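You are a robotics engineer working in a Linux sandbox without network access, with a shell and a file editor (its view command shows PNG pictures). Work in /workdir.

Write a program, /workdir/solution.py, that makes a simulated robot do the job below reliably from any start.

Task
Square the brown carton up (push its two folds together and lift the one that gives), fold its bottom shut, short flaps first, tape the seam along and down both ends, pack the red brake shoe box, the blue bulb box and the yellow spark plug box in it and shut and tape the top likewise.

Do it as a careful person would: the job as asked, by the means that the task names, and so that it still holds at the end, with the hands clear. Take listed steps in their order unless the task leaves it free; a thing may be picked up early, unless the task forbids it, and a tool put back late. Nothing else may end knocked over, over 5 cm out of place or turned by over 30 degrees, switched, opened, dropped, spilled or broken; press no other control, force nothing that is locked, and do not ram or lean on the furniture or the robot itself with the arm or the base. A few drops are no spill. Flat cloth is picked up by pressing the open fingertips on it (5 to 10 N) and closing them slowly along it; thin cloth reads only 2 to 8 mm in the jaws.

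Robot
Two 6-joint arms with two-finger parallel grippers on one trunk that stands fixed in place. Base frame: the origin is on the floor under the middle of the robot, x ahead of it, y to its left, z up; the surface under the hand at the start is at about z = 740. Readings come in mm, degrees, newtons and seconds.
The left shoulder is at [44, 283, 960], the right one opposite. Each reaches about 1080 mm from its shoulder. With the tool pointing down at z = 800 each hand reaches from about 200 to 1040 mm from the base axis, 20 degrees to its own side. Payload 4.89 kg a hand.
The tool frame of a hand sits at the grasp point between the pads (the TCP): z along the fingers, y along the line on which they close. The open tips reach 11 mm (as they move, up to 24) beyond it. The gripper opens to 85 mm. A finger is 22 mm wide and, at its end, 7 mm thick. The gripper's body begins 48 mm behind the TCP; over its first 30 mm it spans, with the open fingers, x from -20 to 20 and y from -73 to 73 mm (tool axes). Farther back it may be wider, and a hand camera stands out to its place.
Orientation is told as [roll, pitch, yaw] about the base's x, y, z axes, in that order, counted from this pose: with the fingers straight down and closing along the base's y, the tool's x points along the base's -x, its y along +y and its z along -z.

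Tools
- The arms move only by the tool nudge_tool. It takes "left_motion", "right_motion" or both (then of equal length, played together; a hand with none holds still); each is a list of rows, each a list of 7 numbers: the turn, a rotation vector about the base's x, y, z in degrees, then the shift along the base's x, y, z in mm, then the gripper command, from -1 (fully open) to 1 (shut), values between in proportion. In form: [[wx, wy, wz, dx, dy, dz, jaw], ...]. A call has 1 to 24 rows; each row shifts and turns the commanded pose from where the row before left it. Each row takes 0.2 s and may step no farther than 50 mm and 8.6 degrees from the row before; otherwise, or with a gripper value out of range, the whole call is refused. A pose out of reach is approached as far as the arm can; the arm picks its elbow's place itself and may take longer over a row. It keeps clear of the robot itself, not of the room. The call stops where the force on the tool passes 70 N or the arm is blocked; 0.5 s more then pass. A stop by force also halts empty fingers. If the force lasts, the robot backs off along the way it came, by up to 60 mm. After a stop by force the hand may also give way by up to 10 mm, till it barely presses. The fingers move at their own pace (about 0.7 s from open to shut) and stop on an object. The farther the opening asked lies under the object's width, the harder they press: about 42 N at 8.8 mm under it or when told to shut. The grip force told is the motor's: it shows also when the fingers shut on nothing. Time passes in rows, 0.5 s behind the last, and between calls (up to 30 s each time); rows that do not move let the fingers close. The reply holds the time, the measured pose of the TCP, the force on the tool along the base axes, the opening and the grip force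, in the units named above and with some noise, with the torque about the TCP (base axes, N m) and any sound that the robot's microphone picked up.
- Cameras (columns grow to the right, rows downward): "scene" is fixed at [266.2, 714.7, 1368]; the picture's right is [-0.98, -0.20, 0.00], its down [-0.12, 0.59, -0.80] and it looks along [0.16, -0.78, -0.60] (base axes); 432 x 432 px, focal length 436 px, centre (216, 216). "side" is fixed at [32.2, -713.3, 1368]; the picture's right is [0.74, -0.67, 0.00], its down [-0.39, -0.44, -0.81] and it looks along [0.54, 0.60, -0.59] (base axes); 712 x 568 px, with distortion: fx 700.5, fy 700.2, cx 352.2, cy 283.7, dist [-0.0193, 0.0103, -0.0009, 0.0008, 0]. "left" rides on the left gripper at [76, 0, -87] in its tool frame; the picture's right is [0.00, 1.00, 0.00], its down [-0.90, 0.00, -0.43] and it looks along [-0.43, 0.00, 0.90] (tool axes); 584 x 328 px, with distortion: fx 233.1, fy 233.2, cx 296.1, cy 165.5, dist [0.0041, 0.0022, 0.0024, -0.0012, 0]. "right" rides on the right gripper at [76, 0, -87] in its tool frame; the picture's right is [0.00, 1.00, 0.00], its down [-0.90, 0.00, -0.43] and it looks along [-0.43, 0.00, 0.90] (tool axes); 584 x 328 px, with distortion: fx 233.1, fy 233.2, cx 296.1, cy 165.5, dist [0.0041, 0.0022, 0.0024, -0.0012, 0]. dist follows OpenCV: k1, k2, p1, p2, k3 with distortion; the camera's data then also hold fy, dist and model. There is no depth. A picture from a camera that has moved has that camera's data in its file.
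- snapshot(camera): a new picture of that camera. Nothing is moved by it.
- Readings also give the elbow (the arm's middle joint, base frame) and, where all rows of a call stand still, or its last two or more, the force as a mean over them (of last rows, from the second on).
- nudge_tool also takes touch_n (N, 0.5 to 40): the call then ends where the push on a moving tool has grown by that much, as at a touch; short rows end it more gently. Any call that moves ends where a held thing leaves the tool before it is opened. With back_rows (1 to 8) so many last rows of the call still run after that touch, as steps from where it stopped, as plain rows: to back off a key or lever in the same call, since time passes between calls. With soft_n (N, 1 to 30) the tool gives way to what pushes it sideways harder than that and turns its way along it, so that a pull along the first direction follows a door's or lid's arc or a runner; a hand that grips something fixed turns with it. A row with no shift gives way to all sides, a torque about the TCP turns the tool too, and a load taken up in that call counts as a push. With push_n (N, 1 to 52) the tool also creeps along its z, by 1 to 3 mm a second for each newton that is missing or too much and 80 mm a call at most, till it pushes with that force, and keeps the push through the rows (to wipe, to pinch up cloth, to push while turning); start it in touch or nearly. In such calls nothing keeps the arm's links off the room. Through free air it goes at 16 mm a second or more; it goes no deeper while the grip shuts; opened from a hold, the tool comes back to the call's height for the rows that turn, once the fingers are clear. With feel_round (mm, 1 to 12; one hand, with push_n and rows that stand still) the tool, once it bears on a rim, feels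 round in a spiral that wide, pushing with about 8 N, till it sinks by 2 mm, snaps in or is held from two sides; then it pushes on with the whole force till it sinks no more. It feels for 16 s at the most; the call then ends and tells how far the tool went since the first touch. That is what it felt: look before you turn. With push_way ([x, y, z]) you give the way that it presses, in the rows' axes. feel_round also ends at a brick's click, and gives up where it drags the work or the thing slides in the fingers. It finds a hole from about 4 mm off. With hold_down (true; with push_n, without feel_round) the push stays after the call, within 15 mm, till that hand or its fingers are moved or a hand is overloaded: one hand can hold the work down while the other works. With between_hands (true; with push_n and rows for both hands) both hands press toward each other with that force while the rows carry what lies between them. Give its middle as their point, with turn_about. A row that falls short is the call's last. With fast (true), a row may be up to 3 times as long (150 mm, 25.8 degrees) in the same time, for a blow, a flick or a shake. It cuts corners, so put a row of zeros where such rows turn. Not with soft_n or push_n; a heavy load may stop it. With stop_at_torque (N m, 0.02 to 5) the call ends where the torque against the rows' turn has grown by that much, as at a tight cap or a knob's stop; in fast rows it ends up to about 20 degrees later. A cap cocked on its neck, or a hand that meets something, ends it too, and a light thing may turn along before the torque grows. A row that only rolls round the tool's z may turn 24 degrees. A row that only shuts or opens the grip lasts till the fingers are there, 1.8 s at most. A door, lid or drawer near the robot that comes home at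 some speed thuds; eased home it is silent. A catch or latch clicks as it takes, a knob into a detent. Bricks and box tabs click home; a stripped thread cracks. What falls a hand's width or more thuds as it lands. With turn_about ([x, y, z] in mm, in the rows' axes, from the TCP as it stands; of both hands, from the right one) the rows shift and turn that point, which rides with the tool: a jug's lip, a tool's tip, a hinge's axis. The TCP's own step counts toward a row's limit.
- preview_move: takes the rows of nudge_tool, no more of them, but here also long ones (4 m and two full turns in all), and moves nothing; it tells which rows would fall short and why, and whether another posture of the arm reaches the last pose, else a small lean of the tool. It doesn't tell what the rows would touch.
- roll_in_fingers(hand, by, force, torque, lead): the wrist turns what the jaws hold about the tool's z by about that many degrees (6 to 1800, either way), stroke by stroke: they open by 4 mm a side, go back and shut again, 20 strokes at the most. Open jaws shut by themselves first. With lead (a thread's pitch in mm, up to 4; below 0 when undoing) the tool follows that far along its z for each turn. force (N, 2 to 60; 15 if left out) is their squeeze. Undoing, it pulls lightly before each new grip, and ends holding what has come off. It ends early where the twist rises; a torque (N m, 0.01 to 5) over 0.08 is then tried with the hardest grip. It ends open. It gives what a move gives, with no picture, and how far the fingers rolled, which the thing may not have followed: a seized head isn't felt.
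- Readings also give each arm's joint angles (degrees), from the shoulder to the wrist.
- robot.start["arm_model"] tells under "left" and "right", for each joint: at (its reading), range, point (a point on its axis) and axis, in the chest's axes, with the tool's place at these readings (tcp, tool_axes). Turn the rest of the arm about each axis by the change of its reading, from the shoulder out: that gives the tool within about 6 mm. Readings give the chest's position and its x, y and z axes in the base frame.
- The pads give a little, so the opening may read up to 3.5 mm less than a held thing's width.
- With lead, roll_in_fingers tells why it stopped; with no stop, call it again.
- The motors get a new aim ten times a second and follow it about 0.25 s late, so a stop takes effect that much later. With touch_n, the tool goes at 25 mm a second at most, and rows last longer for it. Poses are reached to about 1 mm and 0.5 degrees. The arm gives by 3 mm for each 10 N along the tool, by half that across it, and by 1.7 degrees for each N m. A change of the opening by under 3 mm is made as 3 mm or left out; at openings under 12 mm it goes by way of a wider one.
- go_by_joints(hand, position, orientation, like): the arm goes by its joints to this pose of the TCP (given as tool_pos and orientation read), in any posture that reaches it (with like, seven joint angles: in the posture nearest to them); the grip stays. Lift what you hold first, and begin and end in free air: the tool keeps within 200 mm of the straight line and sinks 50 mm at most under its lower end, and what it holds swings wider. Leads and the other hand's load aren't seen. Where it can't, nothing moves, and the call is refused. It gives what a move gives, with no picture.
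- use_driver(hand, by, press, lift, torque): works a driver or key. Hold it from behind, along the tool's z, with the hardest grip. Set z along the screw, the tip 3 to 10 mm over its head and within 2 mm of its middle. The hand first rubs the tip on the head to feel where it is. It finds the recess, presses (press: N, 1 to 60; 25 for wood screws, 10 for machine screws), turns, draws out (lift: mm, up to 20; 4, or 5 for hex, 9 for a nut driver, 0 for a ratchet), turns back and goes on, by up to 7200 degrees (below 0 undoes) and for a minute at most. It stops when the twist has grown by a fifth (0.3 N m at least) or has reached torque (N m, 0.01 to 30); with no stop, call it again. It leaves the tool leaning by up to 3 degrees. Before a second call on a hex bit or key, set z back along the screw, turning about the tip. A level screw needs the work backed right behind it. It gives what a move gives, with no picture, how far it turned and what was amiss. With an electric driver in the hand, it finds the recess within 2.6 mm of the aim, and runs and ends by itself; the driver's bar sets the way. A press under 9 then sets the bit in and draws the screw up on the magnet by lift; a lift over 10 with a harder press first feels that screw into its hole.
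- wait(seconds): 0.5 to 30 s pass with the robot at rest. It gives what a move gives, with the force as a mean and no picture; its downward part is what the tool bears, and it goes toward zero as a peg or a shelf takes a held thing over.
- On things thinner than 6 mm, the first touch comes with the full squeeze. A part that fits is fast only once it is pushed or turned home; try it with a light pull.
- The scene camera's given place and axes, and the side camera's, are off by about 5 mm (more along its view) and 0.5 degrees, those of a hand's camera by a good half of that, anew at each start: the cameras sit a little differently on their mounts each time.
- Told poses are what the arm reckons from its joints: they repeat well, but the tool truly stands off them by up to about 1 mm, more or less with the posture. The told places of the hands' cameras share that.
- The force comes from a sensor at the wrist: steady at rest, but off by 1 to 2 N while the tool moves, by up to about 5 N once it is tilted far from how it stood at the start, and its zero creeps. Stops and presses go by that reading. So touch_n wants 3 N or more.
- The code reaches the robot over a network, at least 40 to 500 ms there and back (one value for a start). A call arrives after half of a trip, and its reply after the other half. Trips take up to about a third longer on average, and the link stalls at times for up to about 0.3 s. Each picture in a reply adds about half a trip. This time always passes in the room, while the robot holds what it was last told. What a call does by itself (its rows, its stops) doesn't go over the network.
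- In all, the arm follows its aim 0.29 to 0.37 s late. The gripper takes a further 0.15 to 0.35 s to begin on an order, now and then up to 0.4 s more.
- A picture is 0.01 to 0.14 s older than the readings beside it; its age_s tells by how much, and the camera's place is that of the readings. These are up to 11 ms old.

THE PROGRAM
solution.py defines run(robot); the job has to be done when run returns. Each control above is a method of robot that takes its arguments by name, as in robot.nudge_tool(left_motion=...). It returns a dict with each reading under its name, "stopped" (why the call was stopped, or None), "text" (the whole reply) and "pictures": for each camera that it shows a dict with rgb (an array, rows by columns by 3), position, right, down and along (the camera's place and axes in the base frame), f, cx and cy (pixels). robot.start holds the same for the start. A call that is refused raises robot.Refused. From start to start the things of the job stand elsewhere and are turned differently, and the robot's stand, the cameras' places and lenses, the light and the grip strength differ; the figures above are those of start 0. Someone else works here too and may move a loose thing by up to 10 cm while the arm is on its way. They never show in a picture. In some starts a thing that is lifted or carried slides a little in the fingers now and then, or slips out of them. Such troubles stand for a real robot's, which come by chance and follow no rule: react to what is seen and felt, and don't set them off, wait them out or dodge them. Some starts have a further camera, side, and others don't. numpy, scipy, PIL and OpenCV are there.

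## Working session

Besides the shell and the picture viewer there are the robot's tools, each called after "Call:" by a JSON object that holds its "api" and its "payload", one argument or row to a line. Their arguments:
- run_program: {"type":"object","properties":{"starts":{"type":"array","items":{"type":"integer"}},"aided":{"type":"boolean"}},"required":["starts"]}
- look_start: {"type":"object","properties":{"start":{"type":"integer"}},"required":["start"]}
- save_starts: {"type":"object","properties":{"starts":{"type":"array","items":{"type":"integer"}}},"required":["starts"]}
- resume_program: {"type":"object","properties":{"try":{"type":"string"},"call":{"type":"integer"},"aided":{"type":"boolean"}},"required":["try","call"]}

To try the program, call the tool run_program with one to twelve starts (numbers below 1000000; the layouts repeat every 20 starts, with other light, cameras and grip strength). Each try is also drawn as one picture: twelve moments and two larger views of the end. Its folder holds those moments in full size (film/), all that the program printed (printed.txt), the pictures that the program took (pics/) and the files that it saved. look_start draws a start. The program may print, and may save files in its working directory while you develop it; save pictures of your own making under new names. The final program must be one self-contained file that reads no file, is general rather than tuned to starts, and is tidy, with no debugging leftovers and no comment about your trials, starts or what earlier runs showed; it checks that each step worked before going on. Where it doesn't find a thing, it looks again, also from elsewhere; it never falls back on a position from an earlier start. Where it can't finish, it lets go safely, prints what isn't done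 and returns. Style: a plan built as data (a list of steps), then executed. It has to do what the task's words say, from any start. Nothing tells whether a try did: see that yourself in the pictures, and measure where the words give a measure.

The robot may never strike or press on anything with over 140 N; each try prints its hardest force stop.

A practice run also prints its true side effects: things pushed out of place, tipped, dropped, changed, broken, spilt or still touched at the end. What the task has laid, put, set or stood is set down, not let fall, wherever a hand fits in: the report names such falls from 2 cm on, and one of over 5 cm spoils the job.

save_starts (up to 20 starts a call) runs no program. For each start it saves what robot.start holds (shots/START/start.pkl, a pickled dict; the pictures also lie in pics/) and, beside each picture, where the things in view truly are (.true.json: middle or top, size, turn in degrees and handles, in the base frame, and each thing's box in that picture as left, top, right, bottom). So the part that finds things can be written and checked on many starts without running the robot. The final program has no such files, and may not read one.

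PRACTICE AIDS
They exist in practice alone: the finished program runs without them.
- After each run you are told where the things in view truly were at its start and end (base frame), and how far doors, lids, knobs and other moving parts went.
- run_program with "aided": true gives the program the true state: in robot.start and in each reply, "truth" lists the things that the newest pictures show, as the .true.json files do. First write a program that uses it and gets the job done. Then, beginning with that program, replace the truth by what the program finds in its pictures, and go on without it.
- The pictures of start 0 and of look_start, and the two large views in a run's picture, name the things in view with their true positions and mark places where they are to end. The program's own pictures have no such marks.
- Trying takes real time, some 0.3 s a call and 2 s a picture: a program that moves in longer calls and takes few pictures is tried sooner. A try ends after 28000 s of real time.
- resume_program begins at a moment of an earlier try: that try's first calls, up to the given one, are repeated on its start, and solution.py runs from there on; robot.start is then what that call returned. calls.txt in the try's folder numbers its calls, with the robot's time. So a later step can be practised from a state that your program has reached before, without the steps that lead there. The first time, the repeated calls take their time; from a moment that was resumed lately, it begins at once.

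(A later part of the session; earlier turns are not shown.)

```bash
cd /workdir && cat dev/job.py
```

```text
# ---------------------------------------------------------------- the job

ROLLER_PUSH, HOLDING_PUSH = 7.0, 24.0
CLEAR_HEIGHT = TABLE + 215
TRIES = 4


def survey_views(hand):
    side, y = (1, 130) if hand == 'left' else (-1, -440)
    return [view(vec(380, y, 1270), (350, y, TABLE), -X),
            view(vec(520, y - side * 40, 1200), (480, y - side * 160, TABLE), side * Y),
            view(vec(440, y - side * 110, 1200), (500, y - side * 40, TABLE), -side * Y),
            view(vec(420, y, 1270), (760, y, TABLE), -X)]


class Job(Arms):
    """The steps of the plan. Each raises Trouble where it did not work out, and may then be tried again."""

    def __init__(self, robot):
        super().__init__(robot)
        self.blocks['shelf'] = Block(pose((940, 0, 1470)), (200, 1000, 100))
        self.mounts, self.tints = {h: np.eye(4) for h in HANDS}, {}
        self.carton, self.gun, self.boxes = Carton(), Gun(), {hue: Box(hue) for hue in BOX_SIZES}
        self.held = {}
        self.turning = self.closing = self.way = None

    def attempt(self, step, *details):
        """Run a step once. Returns what went wrong, or None."""
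        try:
            step(self, *details)
        except (Trouble, self.robot.Refused) as trouble:
            return str(trouble)
        return None

    def do(self, name, step, *details):
        """Run a step till it works, letting go after each failure. False if it never does."""
        for _ in range(TRIES):
            trouble = self.attempt(step, *details)
            if trouble is None:
                return True
            print('Could not %s: %s.' % (name, trouble))
            if all(self.attempt(Job.let_go) for _ in range(2)):
                return False
        return False

    def let_go(self):
        """Ease off whatever the hands press on, lift them clear, and put back what they hold."""
        self.wait()
        self.aim = {h: self.pose(h) for h in HANDS}
        pressing = [h for h in HANDS if np.linalg.norm(self.force(h)) > 12]
        if len(pressing) == 2:
            self.run({h: shifted(self.aim[h], -15 * Z) for h in HANDS}, step=3, touch_n=4)
        if pressing:
            self.run({h: shifted(self.aim[h], 22 * unit(self.force(h))) for h in pressing}, step=5)
        for hand, thing in list(self.held.items()):
            if self.width(hand) < thing.width - 5:
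                thing.place = flat_pose(*(self.aim[hand] @ inv(thing.hold))[:2, 3], yaw_of(thing.place))
                self.forget(thing)
        for hand in HANDS:
            spheres = self.spheres(hand)
            lowest = (place(self.aim[hand], spheres[:, :3])[:, 2] - spheres[:, 3]).min()
            if lowest < CLEAR_HEIGHT:
                self.touch(hand, shifted(self.aim[hand], (CLEAR_HEIGHT - lowest) * Z), 20, 5)
        for thing in list(self.held.values()):
            self.put_back(thing)

    def rest(self):
        self.go(REST)

    # ------------------------------------------------------------ looking

    def snapshot(self, hand):
        return {**self.robot.snapshot(camera=hand)['pictures'][hand], 'hidden': self.in_front(hand)}

    def in_front(self, hand):
        """The hand and what it holds hide a part of its camera's picture."""
        parts, thing = hand_parts(self.width(hand)), self.held.get(hand)
        if thing:
            parts += [place(inv(thing.body @ thing.hold), points) for _, points in thing.parts]
        return [place(self.pose(hand), points) for points in parts]

    def look(self, hands):
        return [Picture(self.snapshot(h), self.tints[h], self.mounts[h]) for h in hands]

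    def survey(self):
        """Look over the table from several sides, check the cameras against each other, and find the things."""
        self.try_grip()
        shots = {h: [] for h in HANDS}
        for views in zip(*map(survey_views, HANDS)):
            self.go(dict(zip(HANDS, views)))
            for h in HANDS:
                shots[h].append(self.snapshot(h))
        self.tints = {h: table_colour(np.vstack([shot['rgb'] for shot in shots[h]])) for h in HANDS}
        pictures = [Picture(shot, self.tints[h], self.mounts[h]) for h in HANDS for shot in shots[h]]
        calibrate(pictures, list(self.mounts.values()))
        for thing in (self.carton, self.gun, *self.boxes.values()):
            if not thing.spot(pictures):
                self.search(thing)
            self.blocks[thing.name] = thing
        self.carton.tell_sides(pictures)
        ground = self.blocks['ground'] = Ground(pictures, self.carton, self.gun)
        self.blocks['shelf'] = Block(pose((ground.back - 45, 0, 1470)), (210, 1000, 100))
        leaflet = Thing('leaflet', LEAFLET, 'white', (1e4, 3e5), 0.3, 90)
        if leaflet.spot(pictures):
            self.blocks['leaflet'] = Block(leaflet.place @ LEAFLET_FOOT @ pose((10, 0, 149)), (10, 210, 149))

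    def try_grip(self):
        """Pressed sideways the gun levers the fingers open, so a weak grip has to be wrung against its handle."""
        self.grip('right', SHUT)
        self.gun.wring = np.interp(self.read['right_finger_force'], (18, 27), (20, 0))
        self.jaw['right'] = WIDE

    def search(self, thing):
        """Look for a thing all over the table with the free hands."""
        for hand in [h for h in HANDS if h not in self.held]:
            pictures = []
            for T in survey_views(hand):
                self.go({hand: T})
                pictures += self.look([hand])
            if thing.spot(pictures, within=np.inf):
                return
        raise Trouble('the %s was not found' % thing.name)

    def close_in(self, thing, hovers, shapes=None):
        """Take hands to their poses over a thing and look at it from there; follow it if it has been moved."""
        for _ in range(4):
            goals, before = hovers(), thing.place
            self.go(goals)
            if not thing.spot(self.look(HANDS if thing is self.carton else goals), shapes=shapes):
                self.search(thing)
            elif np.max(np.divide(apart(before, thing.place), (8, 4))) < 1:
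                return
        raise Trouble('the %s does not stay put' % thing.name)

    def over(self, hand, frame, height):
        """A pose for a picture from over a frame, with the hand turned as suits the arm."""
        views = [[view(place(frame, (x, y, height)), frame[:3, 3], heading(a))]
                 for x, y in ((0, 0), (-70, 0), (70, 0), (0, 70), (0, -70)) for a in range(0, 360, 45)]
        return views[self.easiest(hand, views)][0]

    def clutter(self):
        return {name: block for name, block in self.blocks.items() if block is not self.carton}

    # ------------------------------------------------------------ handling

    def reach(self, goals, newtons=7.0):
        """Go through these poses, expecting to feel less than that force."""
        if not self.run(goals, step=5, touch_n=newtons):
            raise Trouble('something was in the way')

    def squeeze(self, hands, goals, axis):
        """Take two hands toward each other; the force that each of them then feels."""
        self.wait()
        before = [self.force(h) for h in hands]
        self.move(by_hand(hands, goals), step=5)
        return [abs((self.force(h) - f) @ axis) for h, f in zip(hands, before)]

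    def take(self, thing):
        hand = thing.hand

        def grip(at):
            return at @ thing.body @ thing.grip

        def hover():
            twins = thing.twins(thing.place)
            thing.place = twins[self.easiest(hand, [[backed(grip(T), 100)] for T in twins])]
            self.jaw[hand] = thing.opening
            return {hand: backed(grip(thing.place), 100)}

        self.close_in(thing, hover)
        self.move({hand: backed(grip(thing.place), 45)})
        if self.touch(hand, grip(thing.place), 9, 5) > 6:
            raise Trouble('something was in the way')
        self.grip(hand, thing.squeeze)
        if abs(self.width(hand) - thing.width) > 5:
            self.grip(hand, thing.opening)
            raise Trouble('the %s was not caught' % thing.name)
        thing.hold = inv(thing.place @ thing.body) @ self.aim[hand]
        thing.home = thing.place if thing.home is None else thing.home
        self.held[hand], self.load[hand] = self.blocks.pop(thing.name), riding(thing.spheres, thing.grip)
        self.move({hand: thing.place @ thing.body @ np.array(thing.way_up()[1:]) @ thing.hold}, step=15)
        self.check_hold(thing)

    def check_hold(self, thing):
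        if abs(self.width(thing.hand) - thing.width) > 5:
            raise Trouble('the %s has slipped out of the fingers' % thing.name)
        if thing is self.gun:
            thing.see_hold(self.look([thing.hand])[0], self.pose(thing.hand))

    def forget(self, thing):
        """The thing is no longer in the hand."""
        self.load[thing.hand], self.blocks[thing.name] = NO_LOAD, self.held.pop(thing.hand)

    def set_down(self, thing, goal, opening):
        """Lower a held thing till it rests, at about this pose of the tool, and open the fingers."""
        self.touch(thing.hand, shifted(goal, -12 * Z), 3.5, 3)
        if abs(self.width(thing.hand) - thing.width) > 5:
            raise Trouble('the %s has slipped out of the fingers' % thing.name)
        self.forget(thing)
        self.grip(thing.hand, opening)

    def put_back(self, thing):
        """Lay a thing where it was taken from; if it has turned in the fingers, the table turns it back."""
        def way_down():
            level, poses = pose(thing.hold[:3, 3], thing.grip[:3, :3]), thing.way_up()[::-1]
            return [thing.place @ thing.body @ T @ blend(thing.hold, level, i / (len(poses) - 1))
                    for i, T in enumerate(poses)]

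        hand, thing.place = thing.hand, thing.home
        self.go({hand: way_down()[0]})
        self.check_hold(thing)
        self.move({hand: [shifted(T, 10 * Z) for T in way_down()]}, step=15)
        self.set_down(thing, way_down()[-1], thing.opening)
        self.move({hand: backed(self.aim[hand], 100)}, step=20)
        thing.spot(self.look([hand]))
        thing.home = None

    # ------------------------------------------------------------ the carton

    def square(self):
        """Push the two folds together, lift the one that gives, and bend it over till the creases have set."""
        carton, ground = self.carton, self.blocks['ground']
        goal, mirrored = squaring_place(carton.place, ground, self.clutter())
        hands = HANDS[::-1] if mirrored else HANDS
        low, rising = hands

        def hands_at(angles):
            return lifting_hands(carton.place, goal, angles, mirrored)

        def spread(up):
            poses, u = hands_at([FLAT])[0], carton.place[:3, 0]
            free = [ground.beside(place(T, cuboid((-11, 11), (-40, 0, 40), (0,)))).min() for T in poses]
            gaps = 16 + np.clip(np.array(free) - 20, 8, 22)
            return by_hand(hands, [shifted(T, s * g * u + up * Z) for T, s, g in zip(poses, (-1, 1), gaps)])

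        self.jaw = {low: 60.0, rising: 50.0}
        self.close_in(carton, lambda: spread(60))
        self.move(spread(35))
        self.reach(spread(0))
        if min(self.squeeze(hands, hands_at([FLAT]), carton.place[:3, 0])) < 15:
            raise Trouble('the folds were not caught')
        self.move(by_hand(hands, hands_at([*np.arange(6, 61, 2), *np.arange(62, 95, 1.5)])))
        away = shifted(backed(self.aim[low], 60), -25 * goal[:3, 0])
        self.move({low: [away, shifted(away, 200 * Z)]})
        self.move({rising: hands_at(np.arange(95, 138, 2))[:, 1]})
        self.wait(3.5)
        self.move({rising: hands_at(np.arange(134, 100, -4))[:, 1]})
        self.shift(rising, 15 * goal[:3, 0] + 20 * Z, step=5)
        self.shift(rising, 50 * goal[:3, 0] + 60 * Z, step=15)
        self.turning = carton.place = goal @ pose((8, 0, 0), rot(Z, 180 * mirrored))
        carton.reshape(90, 90 if mirrored else -90, carton.folds)
        self.closing = closing_place(self.turning, ground, self.clutter())

    def well_placed(self):
        """Whether the carton stands at its place, or near it with room enough."""
        off = np.max(np.divide(apart(self.carton.place, self.closing), (6, 2.5)))
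        tests = closing_tests(self.blocks['ground'], self.clutter())
        return off < 1 or off < 8 and min(test(self.carton.place[None])[0] for test in tests) > 2

    def stand(self, end):
        """Turn the carton, a quarter at a time, till it stands at its place with this end up."""
        carton = self.carton

        def best_tilt(start, goal, roll, quarter):
            tilts = np.arange(-45, 46, 15) - quarter / 2
            rooms = [carrying_room(start, goal[None], roll, quarter, t, carton.folds, self.clutter())[0] for t in tilts]
            return max(zip(np.minimum(rooms, ENOUGH) - np.abs(tilts + quarter / 2) / 10, tilts))

        for _ in range(6):
            to_go = wrap(ROLL_WITH_END_UP[end] - carton.roll)
            if not to_go and self.well_placed():
                return
            plans = []
            for quarters in ([[-90, -90], [90, 90]] if abs(to_go) > 90 else [[to_go]]):
                for rolls in (quarters, quarters + [0], [0] + quarters, [0] + quarters + [0]):
                    for between in (self.turning, self.closing):
                        stops = [carton.place] + [between] * (len(rolls) - 1) + [self.closing]
                        legs = [(a, b, carton.roll + sum(rolls[:i]), q)
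                                for i, (a, b, q) in enumerate(zip(stops, stops[1:], rolls))]
                        rooms, tilts = zip(*[best_tilt(*leg) for leg in legs])
                        plans.append((min(*rooms, 15) - 3 * len(legs), stops[1], rolls[0], tilts[0]))
            self.carry(*max(plans, key=lambda plan: plan[0])[1:])
        raise Trouble('the carton does not stand at its place')

    def carry(self, goal, quarter, tilt):
        """Clamp the carton by its end walls, roll it by `quarter` on its way to the goal, and set it down."""
        carton = self.carton
        before, after = (middle_height(carton.roll + q, carton.folds) for q in (0, quarter))
        self.jaw = {h: 70.0 for h in HANDS}
        self.close_in(carton, lambda: by_hand(HANDS, carton.place @ clamp_hover(before, tilt)))
        self.move(by_hand(HANDS, carton.place @ clamp_hands(before, tilt, 15)), step=15)
        forces = self.squeeze(HANDS, carton.place @ clamp_hands(before, tilt, -8), carton.place[:3, 0])
        if min(forces) < 10:
            raise Trouble('the carton was not caught')
        self.move(by_hand(HANDS, carrying_hands(carton.place, goal, carton.roll, quarter, tilt, carton.folds,
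                                                np.linspace(0, 1, 16))), step=20)
        clamped = min(abs(self.force(h) @ goal[:3, 0]) for h in HANDS) > 10
        shapes = [(90, wrap(carton.roll + q), carton.folds) for q in ([quarter] if clamped else [quarter, 0])]
        carton.place = goal
        carton.reshape(*shapes[0])
        self.move(by_hand(HANDS, [goal @ clamp_hands(after, tilt + quarter, g) for g in (-8, 5)]), step=4)
        self.move(by_hand(HANDS, goal @ clamp_hover(after, tilt + quarter)), step=20)
        if not carton.spot(self.look(HANDS), shapes=shapes):
            raise Trouble('the carton is not where it was set down')

    def fold(self, end, kind):
        """Fold two facing flaps in, and hold them till their creases have set."""
        carton, rest = self.carton, RESTS_AT[end, kind]
        self.stand(end)
        hands = folding_hands(carton.place, end, kind, self.clutter())
        first, second = hands

        def hands_at(angles, gap_mm=0.0, up=0.0, which=HANDS):
            poses = by_hand(hands, [carton.rim(end) @ pose(up * Z) @ flap_hands(kind, a, gap_mm) for a in angles])
            return {h: poses[h] for h in which}

        def push(which, start, stop):
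            if not start:
                self.move(hands_at([0], 20, 30, which))
                self.reach(hands_at([0], 20, 0, which))
            self.reach(hands_at(np.linspace(start, stop, 12), which=which), 25)

        self.jaw = {h: 50.0 for h in HANDS}
        self.close_in(carton, lambda: {h: T[0] for h, T in hands_at([0], 20, 60).items()})
        if (end, kind) == (TOP, LONG_FLAPS):
            # The short flaps stand proud here, and a long flap would jam against their edges.
            self.jaw[second] = WIDE
            self.move({second: [carton.rim(end) @ keeping_hand(up) for up in (125, 50)]}, step=25)
            self.reach({second: carton.rim(end) @ keeping_hand(-10)}, 12)
            push([first], 0, COVERING)
            self.move({second: carton.rim(end) @ keeping_hand(125)}, step=25)
            self.jaw[second] = 50.0
            self.move(hands_at([0], 20, 60, [second]))
            push([second], 0, COVERING)
            push(hands, COVERING, PUSHED_TO[end, kind])
        else:
            push(hands, 0, PUSHED_TO[end, kind])
        self.wait(5)
        self.move(hands_at(np.linspace(PUSHED_TO[end, kind], rest - 30, 9)), step=20)
        self.move(hands_at([rest - 30], 10, 80))
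        carton.reshape(*carton.folded((end, kind), rest))
        shapes = [carton.shape] + [carton.folded((end, kind, side), 0) for side in (0, 1)]
        if not carton.spot(self.look(HANDS), shapes=shapes) or carton.folds[end, kind].min() < rest:
            raise Trouble('a flap is not folded in')

    # ------------------------------------------------------------ the tape

    def hold_flaps(self, rim, hold, angles):
        """Press both long flaps shut, and the carton on the table, with two fingertips of the left hand."""
        for angle in angles:
            T, self.jaw['left'] = holding_hand(*hold, angle)
            self.move({'left': rim @ T}, step=10)
        self.hold_down('left', HOLDING_PUSH)
        if apart(self.aim['left'], rim @ T)[0] > 12:
            raise Trouble('the flaps are not under the fingers')

    def roll(self, rim, start, stop, way, lean):
        """Press the roller on and roll it along with an even push; yields each place that it gets to."""
        def roller(point, depth, wring=0.0):
            return rim @ gun_at(*(point + depth * vec(*way)), lean) @ wrung(self.gun.hold, -way[0] * wring)

        def lacking():
            return ROLLER_PUSH + (self.force('right') - unloaded) @ rim[:3, :3] @ vec(way[0], 0, way[1])

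        self.move({'right': roller(start, -16)}, step=20)
        self.wait()
        unloaded, opening, self.sounds = self.force('right'), self.width('right'), ''
        depth = 24 - self.touch('right', roller(start, 24), 3.5, 3)
        if depth > 22:
            raise Trouble('the roller did not meet the carton')
        self.move({'right': roller(start, depth)})
        give = 1.0 if way[0] else 0.33
        for _ in range(6):
            if abs(lacking()) > 1.2 and self.width('right') < opening + 0.5:
                depth += give * np.clip(lacking(), -4, 4)
                self.move({'right': roller(start, depth)})
        self.move({'right': roller(start, depth, self.gun.wring)}, turn=3)
        for point in np.linspace(start, stop, int(np.linalg.norm(np.subtract(stop, start)) / 20) + 2)[1:]:
            self.move({'right': roller(point, depth, self.gun.wring)}, step=6)
            depth += np.clip(lacking() / 7, -1.5, 1.5)
            if np.linalg.norm(point - start) > 45 + 45 * self.sounds.count('rip'):
                raise Trouble('no tape is heard coming off the roll')
            yield point + depth * vec(*way)

    def tape(self, end):
        """Lay one strip up the first end, along the seam and down the second end."""
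        carton, gun = self.carton, self.gun

        def guide(stops):
            self.move({'right': [rim @ gun_at(*stop) @ gun.hold for stop in stops]}, step=15, turn=5)
            self.check_hold(gun)

        self.stand(end)
        sprung, shut = carton.maybe = carton.folded((end, LONG_FLAPS), RESTS_AT[end, LONG_FLAPS]), carton.folded(end, 90)
        self.jaw['left'] = WIDE
        self.close_in(carton, lambda: {'left': carton.rim(end) @ shifted(holding_hand(*FIRST_HOLD, 45)[0], 60 * Z)})
        self.hold_flaps(carton.rim(end), FIRST_HOLD, (45, 55, 64, 73, 82, 91))
        self.close_in(carton, lambda: {'right': self.over('right', carton.rim(end), 280)}, [shut])
        carton.reshape(*sprung)
        rim = carton.rim(end)
        self.take(gun)
        self.travel('right', rim @ gun_at(*GUN_ARRIVES) @ gun.hold)
        self.check_hold(gun)
        if apart(gun.hold, gun.grip)[1] > 8:
            raise Trouble('the gun has turned in the fingers')
        list(self.roll(rim, *FIRST_END))
        guide(ROUND_FIRST_EDGE)
        seam = self.roll(rim, *SEAM)
        next(along for along, _ in seam if along > FIRST_HOLD_UNTIL - 5)
        carton.reshape(*shut)
        self.shift('left', 25 * Z, step=10)
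        self.move({'left': shifted(backed(self.aim['left'], 120), -60 * rim[:3, 1])})
        next(along for along, _ in seam if along > SECOND_HOLD_FROM - 5)
        T, self.jaw['left'] = holding_hand(*SECOND_HOLD)
        self.travel('left', rim @ shifted(T, 50 * Z))
        self.hold_flaps(rim, SECOND_HOLD, [90])
        rim = shifted(rim, (list(seam)[-1][1] - ON_SEAM) * Z)
        guide(ROUND_SECOND_EDGE)
        list(self.roll(rim, *SECOND_END))
        guide(GUN_LEAVES)
        self.shift('left', 60 * Z, step=15)
        self.put_back(gun)
        self.check_tape(end)

    def check_tape(self, end):
        """Look at the seam from over both ends."""
        carton = self.carton
        hands = folding_hands(carton.place, end, SHORT_FLAPS, self.clutter())
        self.jaw = {h: WIDE for h in HANDS}
        self.go(by_hand(hands, carton.rim(end) @ pose(60 * Z) @ flap_hands(SHORT_FLAPS, 0, 20)))
        pictures = self.look(HANDS)
        if not carton.spot(pictures, shapes=[carton.shape]) or min(carton.tape_seen(end, pictures)) < 0.7:
            raise Trouble('the tape does not cover the seam and both ends')
        carton.maybe = []

    # ------------------------------------------------------------ the boxes

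    def pack(self, hue):
        box, carton = self.boxes[hue], self.carton

        def hands():
            return carton.place @ packing_hands(hue, box.size, self.way)

        def inside():
            return carton.distance(box.place[:3, 3] + 30 * Z) < -15

        def seen_inside():
            self.go({'left': hands()[0]})
            return box.spot(self.look(['left']), 100, [(2 * CARD, side) for side in (False, True)]) and inside()

        if self.way is None:
            self.way = max(range(4), key=lambda way: packing_room(carton.place[None], way, self.clutter()))
        if not (inside() and seen_inside()):
            self.take(box)
            self.close_in(carton, lambda: {'left': hands()[0]})
            self.check_hold(box)
            above, between_flaps, over, down = hands()
            self.reach({'left': [between_flaps, over, shifted(down, 16 * Z)]}, 10)
            self.set_down(box, down, box.width + 8)
            self.move({'left': [over, between_flaps, above]}, step=20)
            body = carton.place @ packed_pose(hue, box.size, self.way)
            box.place = flat_pose(*body[:2, 3], yaw_of(body))
            if not seen_inside():
                raise Trouble('the %s is not in the carton' % box.name)
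        del self.blocks[box.name]


PLAN = [('look over the table', Job.survey),
        ('square the carton up', Job.square),
        ('stand it bottom up', Job.stand, BOTTOM),
        ('fold the short bottom flaps', Job.fold, BOTTOM, SHORT_FLAPS),
        ('fold the long bottom flaps', Job.fold, BOTTOM, LONG_FLAPS),
        ('tape the bottom', Job.tape, BOTTOM),
        ('stand it upright', Job.stand, TOP),
        ('pack the red brake shoe box', Job.pack, 'red'),
        ('pack the blue bulb box', Job.pack, 'blue'),
        ('pack the yellow spark plug box', Job.pack, 'yellow'),
        ('fold the short top flaps', Job.fold, TOP, SHORT_FLAPS),
        ('fold the long top flaps', Job.fold, TOP, LONG_FLAPS),
        ('tape the top', Job.tape, TOP),
        ('take the hands away', Job.rest)]


def run(robot):
    job = Job(robot)
    for number, entry in enumerate(PLAN):
        if not job.do(*entry):
            print('Not done: %s.' % '; '.join(name for name, *_ in PLAN[number:-1]))
            job.attempt(Job.rest)
            return
    print('The carton is packed, shut and taped.')
```

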